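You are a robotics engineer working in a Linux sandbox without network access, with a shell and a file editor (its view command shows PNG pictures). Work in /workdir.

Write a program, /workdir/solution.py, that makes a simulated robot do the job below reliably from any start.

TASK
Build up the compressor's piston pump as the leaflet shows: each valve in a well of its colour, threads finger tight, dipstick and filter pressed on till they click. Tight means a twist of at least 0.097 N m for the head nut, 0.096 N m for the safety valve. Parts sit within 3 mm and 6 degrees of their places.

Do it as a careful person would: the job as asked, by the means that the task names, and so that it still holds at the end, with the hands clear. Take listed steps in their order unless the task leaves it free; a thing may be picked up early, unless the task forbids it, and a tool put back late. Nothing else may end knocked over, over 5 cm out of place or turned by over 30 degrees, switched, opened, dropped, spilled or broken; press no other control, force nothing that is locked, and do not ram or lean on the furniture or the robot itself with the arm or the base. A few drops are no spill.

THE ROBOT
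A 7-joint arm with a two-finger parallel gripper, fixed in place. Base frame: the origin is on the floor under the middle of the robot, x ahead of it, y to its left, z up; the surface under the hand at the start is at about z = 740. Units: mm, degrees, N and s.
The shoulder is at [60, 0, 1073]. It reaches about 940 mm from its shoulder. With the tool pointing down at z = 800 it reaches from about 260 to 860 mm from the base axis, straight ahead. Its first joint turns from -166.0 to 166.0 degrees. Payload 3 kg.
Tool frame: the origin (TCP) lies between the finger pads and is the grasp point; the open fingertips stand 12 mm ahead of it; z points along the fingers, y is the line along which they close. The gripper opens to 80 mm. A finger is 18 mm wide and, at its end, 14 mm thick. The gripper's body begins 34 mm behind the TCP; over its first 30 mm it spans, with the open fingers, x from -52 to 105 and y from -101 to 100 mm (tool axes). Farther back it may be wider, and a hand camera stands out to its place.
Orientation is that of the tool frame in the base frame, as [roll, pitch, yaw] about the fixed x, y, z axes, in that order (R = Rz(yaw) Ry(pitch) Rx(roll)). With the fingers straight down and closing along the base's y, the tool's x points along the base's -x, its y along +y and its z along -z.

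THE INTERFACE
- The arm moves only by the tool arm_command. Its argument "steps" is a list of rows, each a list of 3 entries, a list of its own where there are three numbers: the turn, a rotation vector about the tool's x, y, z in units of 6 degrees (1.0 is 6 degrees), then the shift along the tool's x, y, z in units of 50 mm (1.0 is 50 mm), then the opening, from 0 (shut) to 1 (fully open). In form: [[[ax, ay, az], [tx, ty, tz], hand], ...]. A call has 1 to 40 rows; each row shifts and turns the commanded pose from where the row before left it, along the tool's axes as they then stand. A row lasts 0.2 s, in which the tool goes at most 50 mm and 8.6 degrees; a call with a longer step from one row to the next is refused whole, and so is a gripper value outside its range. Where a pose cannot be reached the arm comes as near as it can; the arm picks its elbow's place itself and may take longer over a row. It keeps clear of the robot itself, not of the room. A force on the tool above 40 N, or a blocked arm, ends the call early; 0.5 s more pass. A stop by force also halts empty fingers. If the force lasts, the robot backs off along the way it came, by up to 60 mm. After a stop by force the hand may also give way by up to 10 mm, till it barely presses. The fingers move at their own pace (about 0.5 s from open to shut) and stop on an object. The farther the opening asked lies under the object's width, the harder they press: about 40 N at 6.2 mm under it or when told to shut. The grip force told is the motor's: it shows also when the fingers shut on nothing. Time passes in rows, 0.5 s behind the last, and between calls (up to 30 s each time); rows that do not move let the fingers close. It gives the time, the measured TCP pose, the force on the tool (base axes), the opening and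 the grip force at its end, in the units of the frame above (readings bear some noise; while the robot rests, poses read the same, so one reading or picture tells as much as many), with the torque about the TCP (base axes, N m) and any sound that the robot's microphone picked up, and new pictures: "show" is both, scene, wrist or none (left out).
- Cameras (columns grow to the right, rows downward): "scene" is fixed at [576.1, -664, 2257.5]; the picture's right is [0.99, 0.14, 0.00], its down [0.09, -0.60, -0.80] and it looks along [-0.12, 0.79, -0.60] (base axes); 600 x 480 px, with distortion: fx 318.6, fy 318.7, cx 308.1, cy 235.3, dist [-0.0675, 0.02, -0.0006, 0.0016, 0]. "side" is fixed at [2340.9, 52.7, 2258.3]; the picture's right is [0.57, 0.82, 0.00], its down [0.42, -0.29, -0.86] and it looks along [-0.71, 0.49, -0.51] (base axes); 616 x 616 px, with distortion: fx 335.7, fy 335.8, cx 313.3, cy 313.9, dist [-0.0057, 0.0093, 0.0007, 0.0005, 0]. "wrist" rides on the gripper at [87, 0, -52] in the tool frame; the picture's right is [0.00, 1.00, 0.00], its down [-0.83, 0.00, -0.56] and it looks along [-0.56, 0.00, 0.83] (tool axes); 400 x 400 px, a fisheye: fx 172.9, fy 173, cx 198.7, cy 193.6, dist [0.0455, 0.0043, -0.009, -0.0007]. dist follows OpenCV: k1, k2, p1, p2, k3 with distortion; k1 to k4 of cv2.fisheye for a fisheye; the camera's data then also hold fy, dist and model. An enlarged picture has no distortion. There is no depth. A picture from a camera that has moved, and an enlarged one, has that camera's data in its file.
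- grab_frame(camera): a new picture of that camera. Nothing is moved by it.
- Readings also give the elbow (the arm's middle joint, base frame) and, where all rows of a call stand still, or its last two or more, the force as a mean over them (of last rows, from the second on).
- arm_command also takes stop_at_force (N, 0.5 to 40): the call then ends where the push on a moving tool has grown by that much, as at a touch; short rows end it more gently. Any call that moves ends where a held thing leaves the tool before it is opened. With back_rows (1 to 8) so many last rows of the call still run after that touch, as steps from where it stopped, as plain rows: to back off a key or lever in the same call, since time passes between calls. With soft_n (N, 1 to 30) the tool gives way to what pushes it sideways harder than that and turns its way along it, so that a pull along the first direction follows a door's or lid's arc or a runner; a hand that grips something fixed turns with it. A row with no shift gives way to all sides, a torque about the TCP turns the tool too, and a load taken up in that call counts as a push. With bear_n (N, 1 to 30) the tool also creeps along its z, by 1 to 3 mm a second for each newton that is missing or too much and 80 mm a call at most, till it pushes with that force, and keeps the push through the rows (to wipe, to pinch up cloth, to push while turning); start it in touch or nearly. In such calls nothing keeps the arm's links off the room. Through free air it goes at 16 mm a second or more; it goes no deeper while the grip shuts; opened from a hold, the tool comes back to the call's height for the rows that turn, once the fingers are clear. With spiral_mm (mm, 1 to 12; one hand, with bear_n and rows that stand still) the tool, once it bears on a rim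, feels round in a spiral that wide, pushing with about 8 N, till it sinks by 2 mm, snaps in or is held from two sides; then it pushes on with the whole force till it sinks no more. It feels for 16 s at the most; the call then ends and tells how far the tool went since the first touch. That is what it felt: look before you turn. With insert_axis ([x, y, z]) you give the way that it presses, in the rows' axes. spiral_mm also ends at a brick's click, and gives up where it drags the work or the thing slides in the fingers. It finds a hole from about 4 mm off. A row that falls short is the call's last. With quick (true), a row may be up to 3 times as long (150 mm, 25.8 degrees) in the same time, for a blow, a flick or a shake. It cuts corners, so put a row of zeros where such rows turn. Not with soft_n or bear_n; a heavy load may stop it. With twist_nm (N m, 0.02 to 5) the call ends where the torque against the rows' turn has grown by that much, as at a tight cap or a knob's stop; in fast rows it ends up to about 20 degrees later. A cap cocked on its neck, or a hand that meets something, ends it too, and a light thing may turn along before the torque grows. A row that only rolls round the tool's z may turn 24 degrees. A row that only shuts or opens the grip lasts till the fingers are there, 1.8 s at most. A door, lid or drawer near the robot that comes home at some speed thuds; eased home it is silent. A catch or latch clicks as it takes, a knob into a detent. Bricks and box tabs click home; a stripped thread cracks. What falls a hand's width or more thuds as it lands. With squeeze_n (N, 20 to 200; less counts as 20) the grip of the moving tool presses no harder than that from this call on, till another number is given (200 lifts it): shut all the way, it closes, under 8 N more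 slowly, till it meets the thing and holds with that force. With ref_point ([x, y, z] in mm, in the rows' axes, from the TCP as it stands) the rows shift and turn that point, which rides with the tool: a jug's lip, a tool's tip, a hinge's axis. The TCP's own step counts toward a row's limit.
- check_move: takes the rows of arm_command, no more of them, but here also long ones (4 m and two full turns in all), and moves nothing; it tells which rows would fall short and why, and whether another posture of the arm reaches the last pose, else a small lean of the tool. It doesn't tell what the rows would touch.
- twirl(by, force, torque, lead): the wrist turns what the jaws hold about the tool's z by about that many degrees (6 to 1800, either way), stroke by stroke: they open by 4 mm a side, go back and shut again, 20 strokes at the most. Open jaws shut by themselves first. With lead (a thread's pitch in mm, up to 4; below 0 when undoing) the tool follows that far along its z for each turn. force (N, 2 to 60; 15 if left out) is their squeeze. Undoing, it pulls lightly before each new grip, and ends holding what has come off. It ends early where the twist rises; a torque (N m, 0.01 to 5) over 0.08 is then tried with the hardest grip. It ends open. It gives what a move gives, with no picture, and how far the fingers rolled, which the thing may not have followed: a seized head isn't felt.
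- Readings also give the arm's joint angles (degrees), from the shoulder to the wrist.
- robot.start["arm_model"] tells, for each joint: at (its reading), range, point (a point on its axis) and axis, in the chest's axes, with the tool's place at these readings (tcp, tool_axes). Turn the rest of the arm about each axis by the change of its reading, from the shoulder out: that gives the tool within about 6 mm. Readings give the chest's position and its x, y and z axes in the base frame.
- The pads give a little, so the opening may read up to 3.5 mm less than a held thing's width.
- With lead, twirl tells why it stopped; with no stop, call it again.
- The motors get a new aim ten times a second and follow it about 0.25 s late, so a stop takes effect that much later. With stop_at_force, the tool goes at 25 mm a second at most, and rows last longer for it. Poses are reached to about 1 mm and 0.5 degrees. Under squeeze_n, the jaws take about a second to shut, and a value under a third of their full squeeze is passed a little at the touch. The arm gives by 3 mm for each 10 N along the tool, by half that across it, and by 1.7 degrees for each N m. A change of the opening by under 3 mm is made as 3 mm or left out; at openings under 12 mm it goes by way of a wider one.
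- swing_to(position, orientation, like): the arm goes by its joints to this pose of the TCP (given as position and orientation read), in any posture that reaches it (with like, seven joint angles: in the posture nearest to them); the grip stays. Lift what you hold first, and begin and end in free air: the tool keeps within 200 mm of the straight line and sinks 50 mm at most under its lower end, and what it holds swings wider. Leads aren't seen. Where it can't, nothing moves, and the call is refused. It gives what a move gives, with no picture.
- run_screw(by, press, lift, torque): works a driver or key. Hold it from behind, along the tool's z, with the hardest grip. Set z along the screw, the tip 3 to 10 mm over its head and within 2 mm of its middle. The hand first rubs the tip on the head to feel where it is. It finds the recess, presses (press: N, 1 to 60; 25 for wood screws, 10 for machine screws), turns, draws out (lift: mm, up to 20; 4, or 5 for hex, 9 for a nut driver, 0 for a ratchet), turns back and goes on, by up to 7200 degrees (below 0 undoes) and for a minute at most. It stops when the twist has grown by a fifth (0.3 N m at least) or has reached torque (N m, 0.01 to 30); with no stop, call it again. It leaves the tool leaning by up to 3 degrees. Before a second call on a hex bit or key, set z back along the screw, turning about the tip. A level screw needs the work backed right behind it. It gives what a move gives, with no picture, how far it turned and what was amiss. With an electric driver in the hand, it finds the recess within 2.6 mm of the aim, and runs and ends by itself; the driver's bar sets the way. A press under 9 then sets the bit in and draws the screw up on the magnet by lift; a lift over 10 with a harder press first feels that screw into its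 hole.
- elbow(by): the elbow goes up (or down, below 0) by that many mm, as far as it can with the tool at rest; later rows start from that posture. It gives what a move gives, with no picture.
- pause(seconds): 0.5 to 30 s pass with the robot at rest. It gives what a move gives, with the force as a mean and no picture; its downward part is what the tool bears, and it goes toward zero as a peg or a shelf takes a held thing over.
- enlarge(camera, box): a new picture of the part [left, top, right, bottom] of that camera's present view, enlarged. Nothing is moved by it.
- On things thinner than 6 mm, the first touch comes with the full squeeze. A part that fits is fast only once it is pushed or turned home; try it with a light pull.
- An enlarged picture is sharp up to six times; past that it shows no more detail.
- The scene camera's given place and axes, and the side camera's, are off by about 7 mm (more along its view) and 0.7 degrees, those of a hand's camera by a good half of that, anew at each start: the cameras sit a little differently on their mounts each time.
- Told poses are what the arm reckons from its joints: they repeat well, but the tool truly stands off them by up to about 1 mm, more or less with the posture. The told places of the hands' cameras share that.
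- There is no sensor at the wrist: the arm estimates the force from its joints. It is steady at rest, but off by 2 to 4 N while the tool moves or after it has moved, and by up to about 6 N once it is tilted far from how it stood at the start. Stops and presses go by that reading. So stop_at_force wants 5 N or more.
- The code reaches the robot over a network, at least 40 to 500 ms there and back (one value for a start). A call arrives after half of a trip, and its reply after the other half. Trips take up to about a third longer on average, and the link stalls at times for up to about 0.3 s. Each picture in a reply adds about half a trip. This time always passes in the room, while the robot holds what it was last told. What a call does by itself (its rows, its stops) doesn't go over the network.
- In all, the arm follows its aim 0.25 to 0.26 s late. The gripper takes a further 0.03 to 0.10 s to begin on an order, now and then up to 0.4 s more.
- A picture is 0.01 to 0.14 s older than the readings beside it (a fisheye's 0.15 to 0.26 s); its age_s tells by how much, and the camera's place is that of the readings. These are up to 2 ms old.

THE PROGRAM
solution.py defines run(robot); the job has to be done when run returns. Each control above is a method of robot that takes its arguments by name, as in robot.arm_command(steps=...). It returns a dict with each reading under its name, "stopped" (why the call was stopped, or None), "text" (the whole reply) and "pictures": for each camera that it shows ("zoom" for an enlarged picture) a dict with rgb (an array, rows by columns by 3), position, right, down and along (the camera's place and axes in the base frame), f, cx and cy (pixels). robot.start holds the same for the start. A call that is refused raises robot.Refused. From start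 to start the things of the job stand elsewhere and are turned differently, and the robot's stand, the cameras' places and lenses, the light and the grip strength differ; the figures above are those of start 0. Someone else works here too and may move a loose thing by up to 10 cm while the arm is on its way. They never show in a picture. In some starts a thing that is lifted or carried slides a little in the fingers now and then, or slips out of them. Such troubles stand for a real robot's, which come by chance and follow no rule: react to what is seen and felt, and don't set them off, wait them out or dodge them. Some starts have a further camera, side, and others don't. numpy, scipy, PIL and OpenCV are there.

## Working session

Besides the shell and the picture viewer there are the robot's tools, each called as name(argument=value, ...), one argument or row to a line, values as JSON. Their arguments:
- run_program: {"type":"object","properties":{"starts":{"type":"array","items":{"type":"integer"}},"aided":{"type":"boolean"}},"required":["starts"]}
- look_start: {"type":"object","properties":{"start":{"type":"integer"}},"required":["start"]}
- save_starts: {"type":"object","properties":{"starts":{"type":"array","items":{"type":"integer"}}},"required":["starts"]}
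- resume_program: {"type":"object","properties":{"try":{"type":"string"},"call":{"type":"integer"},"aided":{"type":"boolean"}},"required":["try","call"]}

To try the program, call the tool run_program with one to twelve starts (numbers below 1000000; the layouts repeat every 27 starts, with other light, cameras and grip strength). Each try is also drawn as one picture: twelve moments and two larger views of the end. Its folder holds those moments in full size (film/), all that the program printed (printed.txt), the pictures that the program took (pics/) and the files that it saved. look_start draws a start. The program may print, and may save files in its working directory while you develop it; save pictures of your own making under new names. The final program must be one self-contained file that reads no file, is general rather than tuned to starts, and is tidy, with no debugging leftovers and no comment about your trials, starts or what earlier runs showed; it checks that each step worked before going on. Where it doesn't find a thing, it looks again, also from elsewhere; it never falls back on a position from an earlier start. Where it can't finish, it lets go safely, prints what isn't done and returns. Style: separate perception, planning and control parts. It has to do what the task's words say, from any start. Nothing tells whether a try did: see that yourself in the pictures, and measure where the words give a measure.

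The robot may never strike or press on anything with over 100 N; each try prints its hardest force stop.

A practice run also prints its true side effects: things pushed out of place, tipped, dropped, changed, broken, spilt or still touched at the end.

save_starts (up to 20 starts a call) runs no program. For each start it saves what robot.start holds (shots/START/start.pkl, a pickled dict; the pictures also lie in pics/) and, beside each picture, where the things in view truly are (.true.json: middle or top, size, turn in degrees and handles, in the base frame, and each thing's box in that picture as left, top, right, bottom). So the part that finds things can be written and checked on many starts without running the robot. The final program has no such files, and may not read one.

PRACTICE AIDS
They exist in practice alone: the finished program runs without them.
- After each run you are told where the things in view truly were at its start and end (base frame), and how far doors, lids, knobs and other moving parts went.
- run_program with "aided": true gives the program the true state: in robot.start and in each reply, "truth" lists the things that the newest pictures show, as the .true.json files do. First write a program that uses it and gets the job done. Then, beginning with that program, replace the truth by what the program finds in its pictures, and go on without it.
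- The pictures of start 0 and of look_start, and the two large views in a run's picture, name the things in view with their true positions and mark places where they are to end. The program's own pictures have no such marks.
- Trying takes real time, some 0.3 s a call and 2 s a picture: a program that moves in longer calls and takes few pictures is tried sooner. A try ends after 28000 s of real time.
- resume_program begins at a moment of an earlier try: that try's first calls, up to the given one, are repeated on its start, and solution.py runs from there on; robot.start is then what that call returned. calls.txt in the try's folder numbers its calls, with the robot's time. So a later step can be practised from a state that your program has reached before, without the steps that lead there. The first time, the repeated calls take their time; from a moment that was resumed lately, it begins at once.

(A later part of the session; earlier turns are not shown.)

```bash
cd /workdir; wc -l src/*.py dev/*.py; cat src/a_geometry.py src/b_shapes.py
```

```text
    96 src/a_geometry.py
   137 src/b_shapes.py
   104 src/c_models.py
   124 src/c_q_kinds.py
   211 src/d_perception.py
    91 src/d_spot.py
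    85 src/d_z_scene.py
   385 src/e_planning.py
   165 src/f_control.py
   107 src/g_scout.py
   160 src/h_hand.py
   125 src/i_job.py
    68 dev/base0.py
    20 dev/col.py
     9 dev/d2.py
    18 dev/d3.py
    12 dev/d4.py
    39 dev/det.py
    22 dev/drops.py
    14 dev/e1.py
    25 dev/e2.py
    21 dev/e3.py
    38 dev/e4.py
    19 dev/e5.py
    56 dev/fit0.py
    12 dev/lf.py
    11 dev/lg.py
    68 dev/lib.py
    21 dev/m1.py
    14 dev/m2.py
    26 dev/m3.py
     8 dev/m4.py
    18 dev/mkdet.py
    14 dev/mklay.py
    23 dev/mkscenes.py
    19 dev/mkstate.py
    13 dev/mont.py
    16 dev/mos.py
     8 dev/mv.py
    30 dev/plan.py
    17 dev/plan2.py
     4 dev/prof.py
    26 dev/rich.py
    10 dev/s1.py
     8 dev/s2.py
    19 dev/s3.py
    14 dev/sc.py
    13 dev/sheet.py
    14 dev/slips.py
     1 dev/state.py
     2 dev/sub.py
    14 dev/t1.py
    29 dev/t2.py
    38 dev/t3.py
    22 dev/t4.py
    13 dev/t5.py
     2 dev/table.py
    32 dev/tools.py
    18 dev/tr.py
     7 dev/upto.py
     5 dev/v.py
     9 dev/va.py
     9 dev/vf.py
    12 dev/w.py
    19 dev/w2.py
    17 dev/w3.py
    14 dev/w4.py
    13 dev/w5.py
    19 dev/why.py
    72 dev/wrapper.py
    76 dev/x0.py
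    16 dev/x1.py
    20 dev/x10.py
    42 dev/x11.py
    33 dev/x12.py
    88 dev/x13.py
    53 dev/x14.py
    35 dev/x2.py
    17 dev/x3.py
    17 dev/x4.py
    14 dev/x5.py
    20 dev/x6.py
    20 dev/x7.py
    14 dev/x8.py
    16 dev/x9.py
    21 dev/xbase.py
    29 dev/xr.py
  3475 total
"""Builds up the compressor's piston pump as its leaflet shows.

The file has five parts: geometry, the models of the parts, perception, planning, control and
the job itself. Lengths are in mm, angles in degrees and forces in N.
"""
import copy
import functools
import itertools
from dataclasses import dataclass, field

import cv2
import numpy as np
from scipy.ndimage import maximum_filter1d, minimum_filter1d
from scipy.spatial.transform import Rotation

# ======================================================================================
# Geometry
# ======================================================================================

X, Y, Z = np.eye(3)


def turn(vector):
    """The rotation matrix of a rotation vector in degrees."""
    return Rotation.from_rotvec(vector, degrees=True).as_matrix()


def turn_vector(matrix):
    return Rotation.from_matrix(matrix).as_rotvec(degrees=True)


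def unit(vector):
    return vector / np.maximum(np.linalg.norm(vector, axis=-1, keepdims=True), 1e-9)


def heading(angle):
    """The level unit vector at this angle from the base's x."""
    return np.array([np.cos(np.radians(angle)), np.sin(np.radians(angle)), 0.0])


def bearing(vector):
    return np.degrees(np.arctan2(vector[1], vector[0]))


def wrap(angle, period=360.0):
    return (angle + period / 2) % period - period / 2


def swing(start, end):
    """The shortest rotation vector that takes one unit vector to another."""
    normal = np.cross(start, end)
    return unit(normal) * np.degrees(np.arctan2(np.linalg.norm(normal), start @ end))


def fingers_down(azimuth):
    """The tool's axes with the fingers straight down and the hand camera facing that way."""
    return turn(azimuth * Z) @ np.diag([-1.0, 1.0, -1.0])


class Pose:
    """A rigid placement. With @ it places another pose, or points."""

    def __init__(self, position=(0, 0, 0), axes=None):
        self.p = np.array(position, float)
        self.R = np.eye(3) if axes is None else np.array(axes, float)

    @classmethod
    def level(cls, position, yaw):
        return cls(position, turn(yaw * Z))

    def __matmul__(self, other):
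        if isinstance(other, Pose):
            return Pose(self.R @ other.p + self.p, self.R @ other.R)
        return np.asarray(other, float) @ self.R.T + self.p

    def inverse(self):
        return Pose(-self.R.T @ self.p, self.R.T)

    def shifted(self, offset):
        """This pose moved along the axes that it is given in."""
        return Pose(self.p + offset, self.R)

    def nudged(self, step):
        """This pose moved along its own axes (step[:3]) and turned about them (step[3:])."""
        return self @ Pose(step[:3], turn(step[3:]))

    def angle_to(self, other):
        return np.linalg.norm(turn_vector(self.R.T @ other.R))

    @property
    def yaw(self):
        return bearing(self.R[:, 0])

    @property
    def tilt(self):
        return np.degrees(np.arccos(np.clip(self.R[2, 2], -1, 1)))


# ======================================================================================
# Shapes: the room that things take and the edges that they show
# ======================================================================================

BRIGHT, DARK, EITHER = 1, -1, 0  # how the inside of an edge looks against its outside


class Solid:
    """A box, or the upright cylinder that fills it."""

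    def __init__(self, low, high, is_round=False):
        low, high = np.minimum(low, high).astype(float), np.maximum(low, high).astype(float)
        self.middle, self.half, self.is_round = (low + high) / 2, (high - low) / 2, is_round

    def hides(self, points, eye):
        """Tells for each point whether this solid stands between it and the eye."""
        half = np.maximum(self.half - 0.35, 0.05)
        start, ray = points - self.middle, eye - points
        ray = np.where(np.abs(ray) < 1e-9, 1e-9, ray)
        one, other = (-half - start) / ray, (half - start) / ray
        enter, leave = np.minimum(one, other).max(1), np.maximum(one, other).min(1)
        if self.is_round:
            square = (ray[:, :2] ** 2).sum(1)
            nearest = -(ray[:, :2] * start[:, :2]).sum(1) / square
            miss = ((start[:, :2] + nearest[:, None] * ray[:, :2]) ** 2).sum(1)
            chord = np.sqrt(np.maximum(half[0] ** 2 - miss, 0) / square)
            enter, leave = np.maximum(enter, nearest - chord), np.minimum(leave, nearest + chord)
        return np.maximum(enter, 0) < np.minimum(leave, 1)

    def distance(self, points):
        """How far each point lies outside (above 0) or inside (below 0)."""
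        offset = points - self.middle
        gap = np.abs(offset) - self.half
        if self.is_round:
            gap = np.c_[np.hypot(offset[:, 0], offset[:, 1]) - self.half[0], gap[:, 2]]
        return np.linalg.norm(np.maximum(gap, 0), axis=1) + np.minimum(gap.max(1), 0)

    def skin(self, spacing):
        """Points all over the surface."""
        counts = np.maximum(np.ceil(2 * self.half / spacing), 1).astype(int) + 1
        points = np.stack(np.meshgrid(*[np.linspace(-1, 1, n) for n in counts]), -1).reshape(-1, 3)
        points = points[np.abs(points).max(1) == 1]
        if self.is_round:
            points[:, :2] = unit(points[:, :2]) * np.abs(points[:, :2]).max(1, keepdims=True)
        return self.middle + points * self.half


def block(length, width, bottom, top, x=0.0, y=0.0):
    return Solid((x - length / 2, y - width / 2, bottom), (x + length / 2, y + width / 2, top))


def post(radius, bottom, top, x=0.0, y=0.0):
    return Solid((x - radius, y - radius, bottom), (x + radius, y + radius, top), is_round=True)


def segment(start, end, look=EITHER, spacing=2.0):
    """Samples of a straight edge: rows of point, direction and look. Its inside is to the left."""
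    start, end = np.array(start, float), np.array(end, float)
    count = max(3, int(np.linalg.norm(end - start) / spacing))
    along = (np.arange(count)[:, None] + 0.5) / count
    return np.c_[start + along * (end - start), np.tile([*unit(end - start), look], (count, 1))]


def ring(radius, z, look=EITHER, x=0.0, y=0.0):
    """Samples of a level circle."""
    angles = np.linspace(0, 2 * np.pi, int(16 + 2.5 * radius), endpoint=False)
    cos, sin, one = np.cos(angles), np.sin(angles), np.ones_like(angles)
    return np.c_[x + radius * cos, y + radius * sin, z * one, -sin, cos, 0 * one, look * one]


def polygon(corners, z, look=EITHER, cut=0.0, spacing=2.0):
    """Samples of a level polygon's sides, less a cut at each corner."""
    corners = np.c_[corners, np.full(len(corners), z)]
    return np.vstack([segment(a + cut * unit(b - a), b - cut * unit(b - a), look, spacing)
                      for a, b in zip(corners, np.roll(corners, -1, 0))])


def rectangle(length, width, z, look=EITHER, cut=0.5, x=0.0, y=0.0):
    corners = np.array([(1, 1), (-1, 1), (-1, -1), (1, -1)]) * (length / 2, width / 2) + (x, y)
    return polygon(corners, z, look, cut, spacing=2.5)


def hexagon(across_flats, z, look=EITHER):
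    corners = [heading(a)[:2] * across_flats / np.sqrt(3) for a in range(0, 360, 60)]
    return polygon(corners, z, look, cut=0.6, spacing=0.8)


class Shape:
    """Solids, the edges on them, and the posts among them whose flanks show as edges too."""

    def __init__(self, solids, edges=(), flanks=()):
        self.solids, self.flanks = list(solids), list(flanks)
        self.edges = np.vstack([np.zeros((0, 7)), *edges])
        self.low = np.min([solid.middle - solid.half for solid in self.solids], axis=0)
        self.high = np.max([solid.middle + solid.half for solid in self.solids], axis=0)
        self.radius = np.linalg.norm(np.maximum(-self.low, self.high))

    def edges_from(self, eye):
        edges = [self.edges]
        for flank in self.flanks:
            toward = (eye - flank.middle) * (1, 1, 0)
            angle = np.degrees(np.arccos(min(1.0, flank.half[0] / np.linalg.norm(toward))))
            for side in (1, -1):
                middle = flank.middle + flank.half[0] * heading(bearing(toward) + side * angle)
                reach = side * (flank.half[2] - 0.5) * Z
                edges.append(segment(middle - reach, middle + reach, spacing=1.0))
        return np.vstack(edges)

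    def skin(self, spacing):
        return np.vstack([solid.skin(spacing) for solid in self.solids])


@dataclass(eq=False)
class Body:
    """A shape at a place."""
    shape: Shape
    pose: Pose

    def hides(self, points, eye):
        local = self.pose.inverse()
        points, eye = local @ points, local @ eye
        return np.any([solid.hides(points, eye) for solid in self.shape.solids], axis=0)

    def distance(self, points):
        points = self.pose.inverse() @ points
        return np.min([solid.distance(points) for solid in self.shape.solids], axis=0)

    def room(self, points, enough):
        """The least distance to any of these points, counted no farther than is enough."""
        local = self.pose.inverse() @ points
        near = np.all((local > self.shape.low - enough) & (local < self.shape.high + enough), axis=1)
        return min(enough, self.distance(points[near]).min()) if near.any() else enough

    def corners(self):
        return self.pose @ self.shape.skin(np.inf)
```

```bash
cd /workdir; cat src/c_models.py src/c_q_kinds.py
```

```text
# ======================================================================================
# Models: the hand, the pump and its parts
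# ======================================================================================

SHOULDER = np.array([60.0, 0.0, 1073.0])
FINGERTIP = 12.0  # how far the fingertips stand ahead of the TCP
FULL_OPENING = 80.0
PALM = [Solid((-13, -97, -34), (13, 97, -37)), Solid((-17, -101, -37), (17, 101, -44)),
        Solid((-20, -102, -44), (20, 102, -64)),
        Solid((-25, -100, -64), (25, 100, -90)), Solid((-31, -98, -90), (31, 104, -116)),
        Solid((-52, -17, -45), (-20, 17, -84)), Solid((-38, -88, -116), (38, 100, -150)),
        post(46, -230, -116)]
CAMERA = [Body(Shape([block(25, 26, -12.5, 12.5)]), Pose((92.5, 0, -68), turn(-34 * Y))),
          Body(Shape([block(60, 10, -5, 5)]), Pose((54, 0, -85), turn(-20 * Y)))]
# In the wrist's frame z is the axis of the sixth joint, and x points along the forearm.
WRIST_SKIN = np.vstack([post(50, -46, 128).skin(8), Solid((0, -35, 55), (170, 35, 122)).skin(10),
                        post(56, 120, 330).skin(12)[:, ::-1]])


def hand_shape(opening):
    """The hand in the tool's frame. Its edges are those of the dark pads on the light fingers."""
    solids, edges = [], []
    for side in (1, -1):
        def across(y):
            return side * (opening / 2 + y)
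        solids += [Solid((-9, across(0), -6), (9, across(14), FINGERTIP)),
                   Solid((-10, across(8.5), -15), (10, across(20), -6)),
                   Solid((-10.5, across(12), -34), (10.5, across(26), -15))]
        for start, end, look in (((8.75, across(9.37), -5), (8.75, across(9.37), 9), DARK),
                                 ((-6.7, across(8.2), -6), (5.7, across(8.2), -6), DARK),
                                 ((8.75, across(8.4), -6), (8.75, across(2), -6), EITHER),
                                 ((-8.8, across(1), -6), (-8.8, across(7.4), -6), EITHER),
                                 ((8.75, across(13), 9.05), (8.75, across(1), 9.05), EITHER)):
            edges.append(segment(*(start, end)[::side], look, spacing=0.8))
    return Shape(solids + PALM, edges)


@functools.lru_cache
def hand_skin(opening):
    """Points all over the hand and its camera, in the tool's frame."""
    return np.vstack([solid.skin(7 if solid in PALM else 3) for solid in hand_shape(opening).solids]
                     + [body.pose @ body.shape.skin(4) for body in CAMERA])


# The pump's frame: the origin is the middle of the deck, x points at the dipstick's hole.
# A part's frame has the pump's axes when it is fitted, and its origin in its underside.
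DECK_HEIGHT = 112.0
STUDS = [(56.0, -19.0), (-51.0, 19.0), (-56.0, -19.0), (51.0, 19.0)]
STUD_TOP = 48.8
OIL_HOLE = (97.3, 0.0, -56.7)
WELLS = [(x, y) for y in (12.5, -12.5) for x in (20.0, -20.0)]
BOSS, SPIGOT = 24.0, -17.0


def slab(height, edges, solids=()):
    """One of the layers that go over the four studs."""
    holes = [ring(4.3, height, DARK, x, y) for x, y in STUDS]
    return Shape([block(132, 56, 0, height), *solids],
                 [rectangle(132.2, 56.3, height, cut=9), *holes, *edges])


def turned(posts, edges, solids=()):
    """A part made of posts, given as radius, bottom and top, one upon the other."""
    posts = [post(*sizes) for sizes in posts]
    return Shape([*posts, *solids], edges, flanks=posts)


PUMP = Shape(
    [block(132, 56, -8, -0.7), block(138, 66, -47, -8), block(150, 76, -105.5, -47),
     block(245, 125, -DECK_HEIGHT, -105.5), block(36, 42, -105.5, OIL_HOLE[2], x=93.5),
     block(34, 60, -105.5, -56, x=-92), block(34, 44, -105.5, -42, x=-92),
     block(22, 10, -105.5, -76, 48, -42),
     *[post(8, -105.5, -100, x, y) for x in (-108, 108) for y in (-49, 49)],
     *[post(4, 0, STUD_TOP - 1.3, x, y) for x, y in STUDS]],
    [rectangle(132.2, 56.3, -0.7, cut=10), ring(5.9, OIL_HOLE[2], DARK, x=OIL_HOLE[0]),
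     *[ring(17.9, -0.7, DARK, x) for x in (-20, 20)],
     *[ring(2.7, STUD_TOP, EITHER, x, y) for x, y in STUDS]])
COPPER_GASKET = slab(1.5, [ring(17.7, 1.5, EITHER, x) for x in (-20, 20)])
HEAD_GASKET = slab(1.5, [rectangle(67.5, 22.3, 1.5, EITHER, 2, y=y) for y in (-12.7, 12.7)])
VALVE_PLATE = slab(10, [*[ring(11, 10, DARK, x, y) for x, y in WELLS],
                        *[rectangle(9.8, 11.8, 10, EITHER, 1, 1.9 * x, y) for x, y in WELLS]])
HEAD = slab(26, [ring(9.8, 39.2, EITHER, BOSS), ring(5.15, 39.2, DARK, BOSS),
                 ring(4.25, 54.2, DARK, SPIGOT), ring(5.7, 54.2, EITHER, SPIGOT)],
            [post(10, 26, 39.2, BOSS), post(12, 26, 41.5, SPIGOT), post(7, 41.5, 53.5, SPIGOT)])
VALVE = turned([(10, 0, 5.8), (8.5, 5.8, 13.5)],
               [ring(10, 0), ring(10, 5.8), ring(8.5, 5.8), ring(8.5, 13.5), ring(2.65, 15.05)])
NUT = Shape([post(6.5, 0, 10)], [hexagon(12.7, 0), hexagon(12.15, 10), ring(4.3, 10, DARK)])
SAFETY_VALVE = turned([(6.45, 22, 37.8), (3.4, 37.8, 43.5)],
                      [hexagon(17, 10), hexagon(17, 21.8), ring(6.45, 37.8), ring(3.3, 44)],
                      [post(5, 0, 10), post(8.5, 10, 21.8)])
DIPSTICK = turned([(1.85, -35, -11), (5.15, -7.5, 0), (10, 0, 4.1), (7, 4.1, 38)],
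                  [ring(1, -35.8), ring(3, -10.8), ring(10, 0), ring(10, 4.1), ring(7, 38), ring(5.1, 40)])
FILTER_BASE = Shape([post(25, 0, 4.3), post(21.9, 4.3, 10.7), post(9, 4.3, 18)],
                    [ring(25, 0), ring(25, 4.3), ring(21.9, 10.7), ring(20, 10.7, DARK),
                     ring(9, 18, BRIGHT), ring(7.2, 18, DARK)])
ELEMENT = Shape([post(18, 0, 22)], [ring(18, 0), ring(18, 22, BRIGHT), ring(10.65, 22, DARK)])
COVER = turned([(24.9, 0, 28)],
               [ring(24.8, 0), ring(25, 28), ring(16, 28.3, BRIGHT), ring(11.8, 28.3, DARK)])
BLOCK = Shape([block(48, 116, 0, 40)])
GASKET_REST = Shape([block(14, 96, -14, -0.5, x) for x in (-43, 43)])
LEAFLET = Shape([*[block(436, 206 - 11 * k, 22 * k, 22 * k + 22, y=97 + 5.5 * k) for k in range(12)],
                 block(1500, 20, 0, 450, y=200)])  # with the bench's backboard behind it

# A paint's tone is how much pinker, warmer and brighter than the bench it looks, in logarithms.
PAINTS = {"shade": (0.0, 0.0, -0.45), "mint": (-0.07, -0.07, 0.55), "copper": (0.1, 0.6, 0.3),
          "wood": (0.19, 0.3, -0.1), "brass": (0.0, 0.45, 0.2), "yellow": (-0.2, 0.6, 0.4),
          "straw": (0.0, 0.25, 0.4), "blue": (0.2, -0.5, 0.1), "red": (0.6, 0.45, 0.0),
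          "light": (0.19, 0.04, 0.6), "grey": (0.19, 0.04, 0.1), "dark": (0.19, 0.04, -0.8)}
ROUND = 0.0  # the period of a thing that is the same after any turn


def dots(xs, ys, z):
    return np.array([(x, y, z) for x in xs for y in ys], float)


def circle(radius, z):
    return np.array([radius * heading(angle) + z * Z for angle in range(0, 360, 30)])


class Look:
    """How a thing looks in one posture, in a level frame on what bears it.

    Its coats are paints, each with the points that have it; the first tells most. The points
    around it show the bench. It looks the same after a turn by period.
    """

    def __init__(self, resting, period, coats, around):
        self.resting, self.period, self.around = resting, period, around
        self.points = np.vstack([points for _, points in coats])
        self.paints = [paint for paint, points in coats for _ in points]
        self.size = np.ptp(self.points[:, :2], axis=0).max()


def look_from_above(shape, coats, resting, period):
    """The look of a shape with these coats: a paint all over, and then paints within solids."""
    body = Body(shape, resting)
    corners = resting @ shape.skin(3)
    low, high = corners.min(0), corners.max(0)
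    spacing, gap = min(10, np.sqrt(np.prod((high - low)[:2]) / 90)), 3 + min(high[2] - low[2], 30) / 3
    counts = np.ceil((np.maximum(-low, high)[:2] + gap) / spacing) + 1
    points = dots(*[np.arange(-count, count + 1) * spacing for count in counts], high[2] + 1)
    for _ in range(40):
        points[:, 2] = np.maximum(points[:, 2] - body.distance(points), low[2] - 5)
    hit = body.distance(points) < 0.2
    apart = np.linalg.norm(points[:, None, :2] - corners[:, :2], axis=2).min(1)
    around = points[~hit & (apart > gap) & (apart < gap + spacing)] * (1, 1, 0) + min(high[2] / 2, 15) * Z
    for azimuth in range(0, 360, 90):
        hit &= ~body.hides(points, 1000 * Z + 350 * heading(azimuth))
    paints = np.where(hit, coats[0], None)
    for paint, solid in coats[1:]:
        paints[hit & (solid.distance(resting.inverse() @ points) < 0.3)] = paint

    def inmost_first(has_it):
        depths = np.linalg.norm(points[has_it, None, :2] - points[~has_it, :2], axis=2).min(1)
        return points[has_it][np.argsort(-depths)]
    order = sorted(dict.fromkeys(paints[hit]), key=lambda paint: -np.sum(paints == paint)
                   * np.linalg.norm(np.multiply(PAINTS[paint], (2, 1, 0.2))) ** 2)
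    return Look(resting, period, [(paint, inmost_first(paints == paint)) for paint in order], around)


@dataclass(eq=False)
class Kind:
    """A sort of thing. It has its first look at the start, and any of them after a fall."""
    name: str
    shape: Shape
    looks: list
    count: int = 1
    period: float = 360.0  # it is the same after this turn about its axis
    lies: bool = False  # it cannot be stood on the bench


def painted(name, shape, coats, tilts=(0,), count=1, period=ROUND, first=(), lies=False):
    """A kind whose looks follow from its coats, one for each tilt at which it comes to rest."""
    looks = list(first)
    for tilt in tilts:
        axes = turn(tilt * Y) @ turn(30 * Z if period == 60 else 0 * Z)
        skin = Pose(axes=axes) @ shape.skin(3)
        resting = Pose(-np.r_[(skin.min(0) + skin.max(0))[:2] / 2, skin[:, 2].min()], axes)
        looks.append(look_from_above(shape, coats, resting, 360 if tilt % 180 else period))
    return Kind(name, shape, looks, count, period, lies)


def gasket_kind(name, shape, paint, openings):
    coats = [paint, *STUD_HOLES, *[("shade", opening) for opening in openings]]
    on_its_rest = look_from_above(shape, coats, Pose(14 * Z), 360)
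    return painted(name, shape, coats, period=360, first=[on_its_rest])


def leaflet_look(side):
    """One lower corner of the leaflet."""
    along, rise = side * np.arange(204, 0, -25), np.array([(0, 0.53 * z, z) for z in (10, 30, 50)])
    return Look(Pose(), 360, [("light", dots(along, [3], 6)), ("light", rise + side * 205 * X)],
                np.vstack([dots(along, [-7], 0), rise + side * 219 * X]))


STUD_HOLES = [("shade", post(4, -1, 27, x, y)) for x, y in STUDS]
PUMP_KIND = Kind("pump", PUMP, [look_from_above(PUMP, [
    "grey", ("dark", block(140, 68, -47, -7)), ("red", block(224, 90, -100, -47.5)),
    ("dark", block(34, 62, -100, -40, x=-92)), ("dark", post(5.9, -60, -50, OIL_HOLE[0])),
    ("light", block(134, 58, -2, 50))], Pose(DECK_HEIGHT * Z), 360)])
LEAFLET_KIND = Kind("leaflet", LEAFLET, [leaflet_look(1), leaflet_look(-1)])
BLOCK_KIND = painted("drilled block", BLOCK, ["wood"], period=180)
COPPER_KIND = gasket_kind("copper gasket", COPPER_GASKET, "copper", [post(17.7, -1, 3, x) for x in (-20, 20)])
MINT_KIND = gasket_kind("head gasket", HEAD_GASKET, "mint", [block(67, 22, -1, 3, y=y) for y in (-12.7, 12.7)])
PLATE_KIND = painted("valve plate", VALVE_PLATE, [
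    "light", *STUD_HOLES, *[("blue" if y > 0 else "red", mark) for x, y in WELLS
                            for mark in (post(11, 4, 11, x, y), block(10, 12, 9, 11, 1.9 * x, y))]],
    (0, 180), period=360)
HEAD_KIND = painted("cylinder head", HEAD, [
    "light", *STUD_HOLES, ("grey", block(76, 46, 0, 27)), ("dark", post(5, 30, 60, BOSS)),
    ("dark", post(4, 30, 60, SPIGOT))], period=360)
VALVE_KINDS = {colour: painted(f"{colour} valve", VALVE, [
    "light", (colour, post(9, 6.3, 14)), ("light", post(2.5, 13, 14))], (0, 101, 180), count=2)
    for colour in ("blue", "red")}
NUT_KIND = painted("head nut", NUT, ["brass", ("dark", post(3.6, -1, 11))], (0, 90), count=4, period=60)
SAFETY_KIND = painted("safety valve", SAFETY_VALVE, ["brass", ("red", post(4, 38.4, 45))], (90,), period=60, first=[
    Look(Pose(31 * Z), ROUND, [("brass", np.outer(range(66, 44, -2), Z)), ("brass", circle(6, 50)),
                               ("red", circle(1.5, 74)), ("wood", circle(18, 40))], circle(55, 30))], lies=True)
DIPSTICK_KIND = painted("dipstick", DIPSTICK, ["yellow", ("light", post(3, -40, -11.5))], (95,), lies=True)
BASE_KIND = painted("filter base", FILTER_BASE, ["dark"], (0, 180))
ELEMENT_KIND = painted("filter element", ELEMENT, [
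    "light", ("straw", post(19, 2, 20)), ("shade", post(10.3, -1, 23))], (0, 90))
COVER_KIND = painted("filter cover", COVER, [
    "dark", ("light", post(16, 27, 29)), ("dark", post(11.8, 27, 29))], (0, 90, 180))
BENCH_KINDS = [LEAFLET_KIND, COPPER_KIND, MINT_KIND, PLATE_KIND, HEAD_KIND, SAFETY_KIND, BLOCK_KIND,
               COVER_KIND, BASE_KIND, ELEMENT_KIND, DIPSTICK_KIND, *VALVE_KINDS.values(), NUT_KIND]
```

```bash
cd /workdir; cat src/d_perception.py src/d_spot.py
```

```text
# ======================================================================================
# Perception
# ======================================================================================

class Picture:
    """An undistorted picture from the hand camera, with the hand as it stood then."""

    def __init__(self, data, tool, mount, opening):
        self.rgb = data["rgb"]
        self.focal, self.centre = data["f"], np.array([data["cx"], data["cy"]])
        self.tool, self.camera = tool, tool @ mount
        self.hand = Body(hand_shape(opening), tool)
        self.smooth = cv2.GaussianBlur(self.rgb.astype(np.float32), (0, 0), 0.7)

    def pixels(self, points):
        """Where points that are given in the camera's frame show."""
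        return self.focal * points[..., :2] / np.maximum(points[..., 2:], 1.0) + self.centre

    def project(self, points):
        return self.pixels(self.camera.inverse() @ points)

    def contains(self, pixels, margin=3):
        size = np.array(self.rgb.shape[1::-1])
        return np.all((pixels > margin) & (pixels < size - 1 - margin), axis=-1)

    def shows(self, points, bodies=()):
        """Tells for each point whether it is in view, past the hand and these bodies."""
        seen = self.contains(self.project(points))
        is_hand = any(body.shape is self.hand.shape for body in bodies)
        for body in bodies if is_hand else (self.hand, *bodies):
            seen &= ~body.hides(points, self.camera.p)
        return seen

    def on_level(self, pixels, z):
        """The points at this height that show at these pixels."""
        rays = np.c_[(pixels - self.centre) / self.focal, np.ones(len(pixels))] @ self.camera.R.T
        return self.camera.p + rays * (z - self.camera.p[2]) / np.minimum(rays[:, 2:], -1e-3)


def sample(image, pixels):
    """An image's values at a table of pixels."""
    pixels = pixels.astype(np.float32)
    return cv2.remap(image, pixels[..., 0], pixels[..., 1], cv2.INTER_LINEAR,
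                     borderMode=cv2.BORDER_REPLICATE)


class Sight:
    """The edges of one body that one picture should show, and where it does show them.

    The edges are kept in a frame that moves with the body; placements are that frame's.
    """

    def __init__(self, picture, body, others=(), frame=None):
        self.picture = picture
        edges = body.shape.edges_from(body.pose.inverse() @ picture.camera.p)
        edges = edges[picture.shows(body.pose @ edges[:, :3], [body, *others])]
        inner = Pose() if frame is None else frame.inverse() @ body.pose
        self.edges = np.c_[inner @ edges[:, :3], edges[:, 3:6] @ inner.R.T, edges[:, 6]]
        self.found = np.zeros(len(edges), bool)
        self.spots = self.normals = np.zeros((len(edges), 2))
        self.reach = 0.0

    def trace(self, placement):
        """The edges' pixels and inward normals, for a body so placed in the camera's frame."""
        pixels = self.picture.pixels(placement @ self.edges[:, :3])
        ahead = self.picture.pixels(placement @ (self.edges[:, :3] + 0.1 * self.edges[:, 3:6]))
        return pixels, unit(ahead - pixels)[:, ::-1] * (1, -1)

    def scores(self, placement, steps, slack):
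        """How well the edges match, to within a slack in mm, after each of these nudges."""
        turns = placement.R @ turn(steps[:, 3:])
        edges = self.edges[::1 + len(self.edges) // 150]
        points = np.einsum("hij,nj->hni", turns, edges[:, :3]) + (placement @ steps[:, None, :3])
        pixels = self.picture.pixels(points)
        ahead = self.picture.pixels(points + np.einsum("hij,nj->hni", turns, edges[:, 3:6]))
        width = max(1.5, slack * self.picture.focal / np.median(points[..., 2]))
        across = width * unit(ahead - pixels)[..., ::-1] * (1, -1)
        step = (sample(self.picture.smooth, pixels + across)
                - sample(self.picture.smooth, pixels - across))
        strength = np.sqrt((step ** 2).mean(2)) * (step.sum(2) * edges[:, 6] >= 0)
        return (strength ** 2 / (strength ** 2 + 15 ** 2) * self.picture.contains(pixels)).mean(1)

    def search(self, placement, reach):
        """Looks across each edge, this many mm each way, for a step in colour."""
        pixels, self.normals = self.trace(placement)
        depth = np.median((placement @ self.edges[:, :3])[:, 2])
        self.reach = float(np.clip(reach * self.picture.focal / depth, 2.5, 30))
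        offsets = np.arange(-self.reach, self.reach + 0.1, 0.5)
        lines = pixels[:, None] + offsets[:, None] * self.normals[:, None]
        beside = self.normals[:, None, ::-1] * (1, -1)
        profiles = np.mean([sample(self.picture.smooth, lines + k * beside) for k in (-1, 0, 1)], 0)
        steps, offsets = profiles[:, 2:] - profiles[:, :-2], offsets[1:-1]
        strength = np.sqrt((steps ** 2).mean(2)) * (steps.sum(2) * self.edges[:, 6:] >= 0)
        before, here, after = strength[:, :-2], strength[:, 1:-1], strength[:, 2:]
        peaks = here * ((here >= before) & (here >= after))
        best = np.argmax(np.sqrt(peaks) * np.exp(-(offsets[1:-1] / self.reach) ** 2), axis=1)
        before, here, after, peak = (a[np.arange(len(best)), best]
                                     for a in (before, here, after, peaks))
        fine = np.clip((before - after) / np.minimum(before - 2 * here + after, -1e-6), -2, 2) / 4
        self.spots = pixels + (offsets[best + 1] + fine)[:, None] * self.normals
        self.found = (peak > 2.5) & self.picture.contains(self.spots)

    def errors(self, placement):
        """How many pixels each edge lies off the step that was found for it."""
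        pixels = self.picture.pixels(placement @ self.edges[:, :3])
        return ((pixels - self.spots) * self.normals).sum(1)[self.found]


def fit_edges(sights, placements, spread, reaches):
    """Finds the numbers for which placements(numbers) lays each sight's edges on its picture.

    The numbers are expected within about the spread of zero; a spread of zero fixes one.
    Returns them, and for each sight the share of its edges that then agree with the picture.
    """
    spread = np.array(spread, float)
    free, numbers = np.flatnonzero(spread), np.zeros(len(spread))
    used = [i for i, sight in enumerate(sights) if len(sight.edges) > 5]
    if not used:
        return numbers, np.zeros(len(sights))

    def errors(values):
        placed = placements(values)
        return np.concatenate([sights[i].errors(placed[i]) for i in used])

    for reach in reaches:
        placed = placements(numbers)
        for i in used:
            sights[i].search(placed[i], reach)
        scale = np.concatenate([np.full(sights[i].found.sum(), max(0.6, sights[i].reach / 5))
                                for i in used])
        now = errors(numbers)
        slopes = np.array([errors(numbers + 0.01 * step) - now
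                           for step in np.eye(len(spread))[free]]).T / 0.01
        change, prior = np.zeros(len(free)), 1 / spread[free] ** 2
        for _ in range(6):
            weighted = slopes.T / (1 + ((now + slopes @ change) / scale) ** 2) / (4 * scale) ** 2
            change = -np.linalg.solve(weighted @ slopes + np.diag(prior),
                                      weighted @ now + prior * numbers[free])
        numbers[free] += change
    agreement = np.zeros(len(sights))
    for i in used:
        off = np.abs(sights[i].errors(placements(numbers)[i]))
        agreement[i] = (off < max(1.0, sights[i].reach / 3)).sum() / len(sights[i].edges)
    return numbers, agreement


def refine(body, pictures, spread, others=(), frame=None):
    """Moves a body a little, along and about a frame's axes or its own, to match the pictures.

    Returns its pose and the share of its edges that agree.
    """
    frame = frame or body.pose
    inner = frame.inverse() @ body.pose
    for reaches in ((3, 2, 1.2), (0.8, 0.5)):
        sights = [Sight(picture, Body(body.shape, frame @ inner), others, frame)
                  for picture in pictures]
        views = [picture.camera.inverse() @ frame for picture in pictures]
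        step, agreement = fit_edges(sights, lambda s: [view.nudged(s) for view in views],
                                    spread, reaches)
        frame = frame.nudged(step)
    return frame @ inner, np.average(agreement, weights=[len(s.edges) + 1e-9 for s in sights])


def locate(body, pictures, spread, others=(), frame=None, slack=1.2):
    """Like refine, for a body that may be anywhere within the spread."""
    frame = frame or body.pose
    sights = [Sight(picture, body, others, frame) for picture in pictures]
    sights = [sight for sight in sights if len(sight.edges) > 5]
    if not sights:
        return body.pose, 0.0
    steps = np.random.default_rng(0).uniform(-1, 1, (3000, 6)) * spread
    steps[0], steps[1:500] = 0, steps[1:500] / 3
    scores = sum(sight.scores(sight.picture.camera.inverse() @ frame, steps, slack)
                 for sight in sights)
    fits = []
    for _ in range(4):
        step = steps[np.argmax(scores)]
        scores[np.all(np.abs(steps - step) <= np.array(spread) / 4, axis=1)] = 0
        moved = frame.nudged(step)
        guess = Body(body.shape, moved @ frame.inverse() @ body.pose)
        fits.append(refine(guess, pictures, spread, others, moved))
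    return max(fits, key=lambda fit: fit[1])


def rough_mount(picture):
    """Where the hand camera sits, to about a millimetre, from a picture of the fingers."""
    hand, agreement = locate(picture.hand, [picture], (9, 9, 24, 0, 0, 0), frame=picture.camera)
    return hand.inverse() @ picture.camera, agreement


def calibrate(mount, pump, finger_pictures, pump_pictures):
    """Finds how the hand camera truly sits, and the pump's pose, from pictures of both."""
    for reaches in ((3, 2, 2), (2, 1.2, 0.7, 0.5, 0.5)):
        for picture in finger_pictures + pump_pictures:
            picture.camera = picture.tool @ mount
        sights = [Sight(picture, Body(PUMP, pump)) for picture in pump_pictures]
        sights += [Sight(picture, picture.hand) for picture in finger_pictures]

        def placements(numbers):
            camera, placed = mount.nudged(numbers[:6]), pump.nudged(numbers[6:12])
            sags = numbers[12:].reshape(-1, 3)
            return ([(picture.tool.shifted(sag) @ camera).inverse() @ placed
                     for picture, sag in zip(pump_pictures, sags)]
                    + [camera.inverse()] * len(finger_pictures))

        spread = [6, 6, 6, 1, 1, 1, 8, 8, 8, 0, 0, 4] + [0.3] * 3 * len(pump_pictures)
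        numbers, agreement = fit_edges(sights, placements, spread, reaches)
        mount, pump = mount.nudged(numbers[:6]), pump.nudged(numbers[6:12])
    return mount, pump, agreement


def tones_of(colours):
    """How pink, how warm and how bright colours are."""
    red, green, blue = np.moveaxis(np.log(np.float32(colours) + 8), -1, 0)
    return np.stack([(red + blue) / 2 - green, (red - blue) / 2, (red + green + blue) / 3], -1)


def bench_colour(pictures):
    colours = np.vstack([picture.smooth[::4, ::4].reshape(-1, 3) for picture in pictures])
    pinkness = tones_of(colours)[:, 0]
    return np.median(colours[pinkness < np.percentile(pinkness, 10) + 0.05], axis=0)


def power(table):
    return np.einsum("hnc,hnc->h", table, table) / table.shape[1]


class View:
    """A picture in tones, taken against the bench as it is lit round each place."""

    WEIGHTS = np.float32([2.0, 1.0, 0.45])

    def __init__(self, picture, bench):
        self.picture = picture
        size = picture.rgb.shape[1::-1]
        small = cv2.resize(picture.smooth, None, fx=0.25, fy=0.25, interpolation=cv2.INTER_AREA)
        grid = np.mgrid[2:size[1]:4, 2:size[0]:4][::-1].transpose(1, 2, 0)
        clear = ~picture.hand.hides(picture.on_level(grid.reshape(-1, 2), 0), picture.camera.p)
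        clear = np.float32(clear.reshape(grid.shape[:2]))
        off = np.abs(tones_of(small) - tones_of(bench))
        is_bench = (clear * (off[..., 0] < 0.075) * (off[..., 1] < 0.25))[..., None]
        share = cv2.GaussianBlur(is_bench, (0, 0), 6)[..., None]
        filling = (cv2.GaussianBlur(small * is_bench, (0, 0), 6) + 0.02 * bench) / (share + 0.02)
        width = 2 * int(min(15 * picture.focal / (picture.camera.p[2] - 740), 49)) + 1
        light = cv2.medianBlur(np.uint8(np.where(is_bench, small, filling)), width)
        self.clear = np.float32(cv2.resize(clear, size) > 0.9)
        self.tones = ((tones_of(picture.smooth) - cv2.resize(tones_of(light), size))
                      * self.WEIGHTS * self.clear[..., None])
        self.bare = self.clear * (np.linalg.norm(self.tones * (1, 1, 0.4), axis=2) < 0.2).astype(np.float32)

    def at(self, image, points):
        """One of this view's images at a table of points; zero where they are out of view."""
        pixels = self.picture.project(points).astype(np.float32)
        return cv2.remap(image, pixels[..., 0], pixels[..., 1], cv2.INTER_LINEAR)

    def likeness(self, look, positions, axes, stride=1):
        """How well a look fits, up to 1, with its frame at each of these positions and axes."""
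        wanted = np.float32([PAINTS[paint] for paint in look.paints[::stride]]) * self.WEIGHTS
        seen, beside = (self.at(self.tones, positions[:, None] + points[::stride] @ axes.transpose(0, 2, 1))
                        for points in (look.points, look.around))
        strength = (wanted ** 2).sum() / len(wanted)
        shared = np.einsum("hnc,nc->h", seen, wanted) / len(wanted)
        clutter = (np.maximum(beside @ unit(wanted[0]), 0) ** 2).mean(1) + 0.1 * power(beside)
        cosine = shared / np.sqrt(strength * (power(seen) + clutter) + 1e-9)
        return cosine * np.interp(shared / strength, (0, 0.5, 1.8, 4), (0, 1, 1, 0))

    def match(self, look, places, level, stride=1):
        """The likeness of a look at each of these places: rows of x, y and yaw."""
        positions = np.c_[places[:, :2], np.full(len(places), level)]
        return self.likeness(look, positions, turn(np.outer(places[:, 2], Z)), stride)

    def spot(self, look, level, count=3, wanted=None):
        """Where a look shows at this level: likenesses and poses. Places may be limited by a test."""
        rng, tone = np.random.default_rng(0), PAINTS[look.paints[0]] * self.WEIGHTS
        along = self.tones @ unit(tone)
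        pixels = np.argwhere((along > 0.35 * np.linalg.norm(tone))
                             & (along > 0.75 * np.linalg.norm(self.tones, axis=2)))[:, ::-1]
        anchors = self.picture.on_level(pixels, level + look.points[0, 2])
        cell = np.clip(look.size / 15, 1.3, 6)
        anchors = anchors[np.unique(np.round(anchors[:, :2] / cell) @ (1, 1e5), return_index=True)[1]]
        if wanted:
            anchors = anchors[wanted(anchors)]
        yaws = np.arange(0, look.period if look.period > 60 else 1, np.clip(1200 / look.size, 3, 20))
        anchors = rng.permutation(anchors)[:30000 // len(yaws)]
        places = np.vstack([np.c_[(anchors - turn(yaw * Z) @ look.points[0])[:, :2],
                                  np.full(len(anchors), yaw)] for yaw in yaws])
        if not len(places):
            return []
        rough = self.match(look, places, level, stride=1 + len(look.points) // 20)
        places = places[np.argsort(-rough)[:1000]]
        scores, found = self.match(look, places, level), []
        while len(found) < count and scores.max() > 0.35:
            best = places[np.argmax(scores)]
            scores[np.hypot(*(places - best)[:, :2].T) < max(look.size / 2, 10)] = 0
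            for spread in (1.0, 0.5, 0.25):
                steps = rng.normal(0, spread, (120, 3)) * (cell, cell, 500 / look.size * (len(yaws) > 1))
                near = self.match(look, best + steps, level)
                best = best + steps[np.argsort(near)[-8:]].mean(0)
            found.append((near.max(), Pose.level((*best[:2], level), best[2]) @ look.resting))
        return sorted(found, key=lambda item: -item[0])
```

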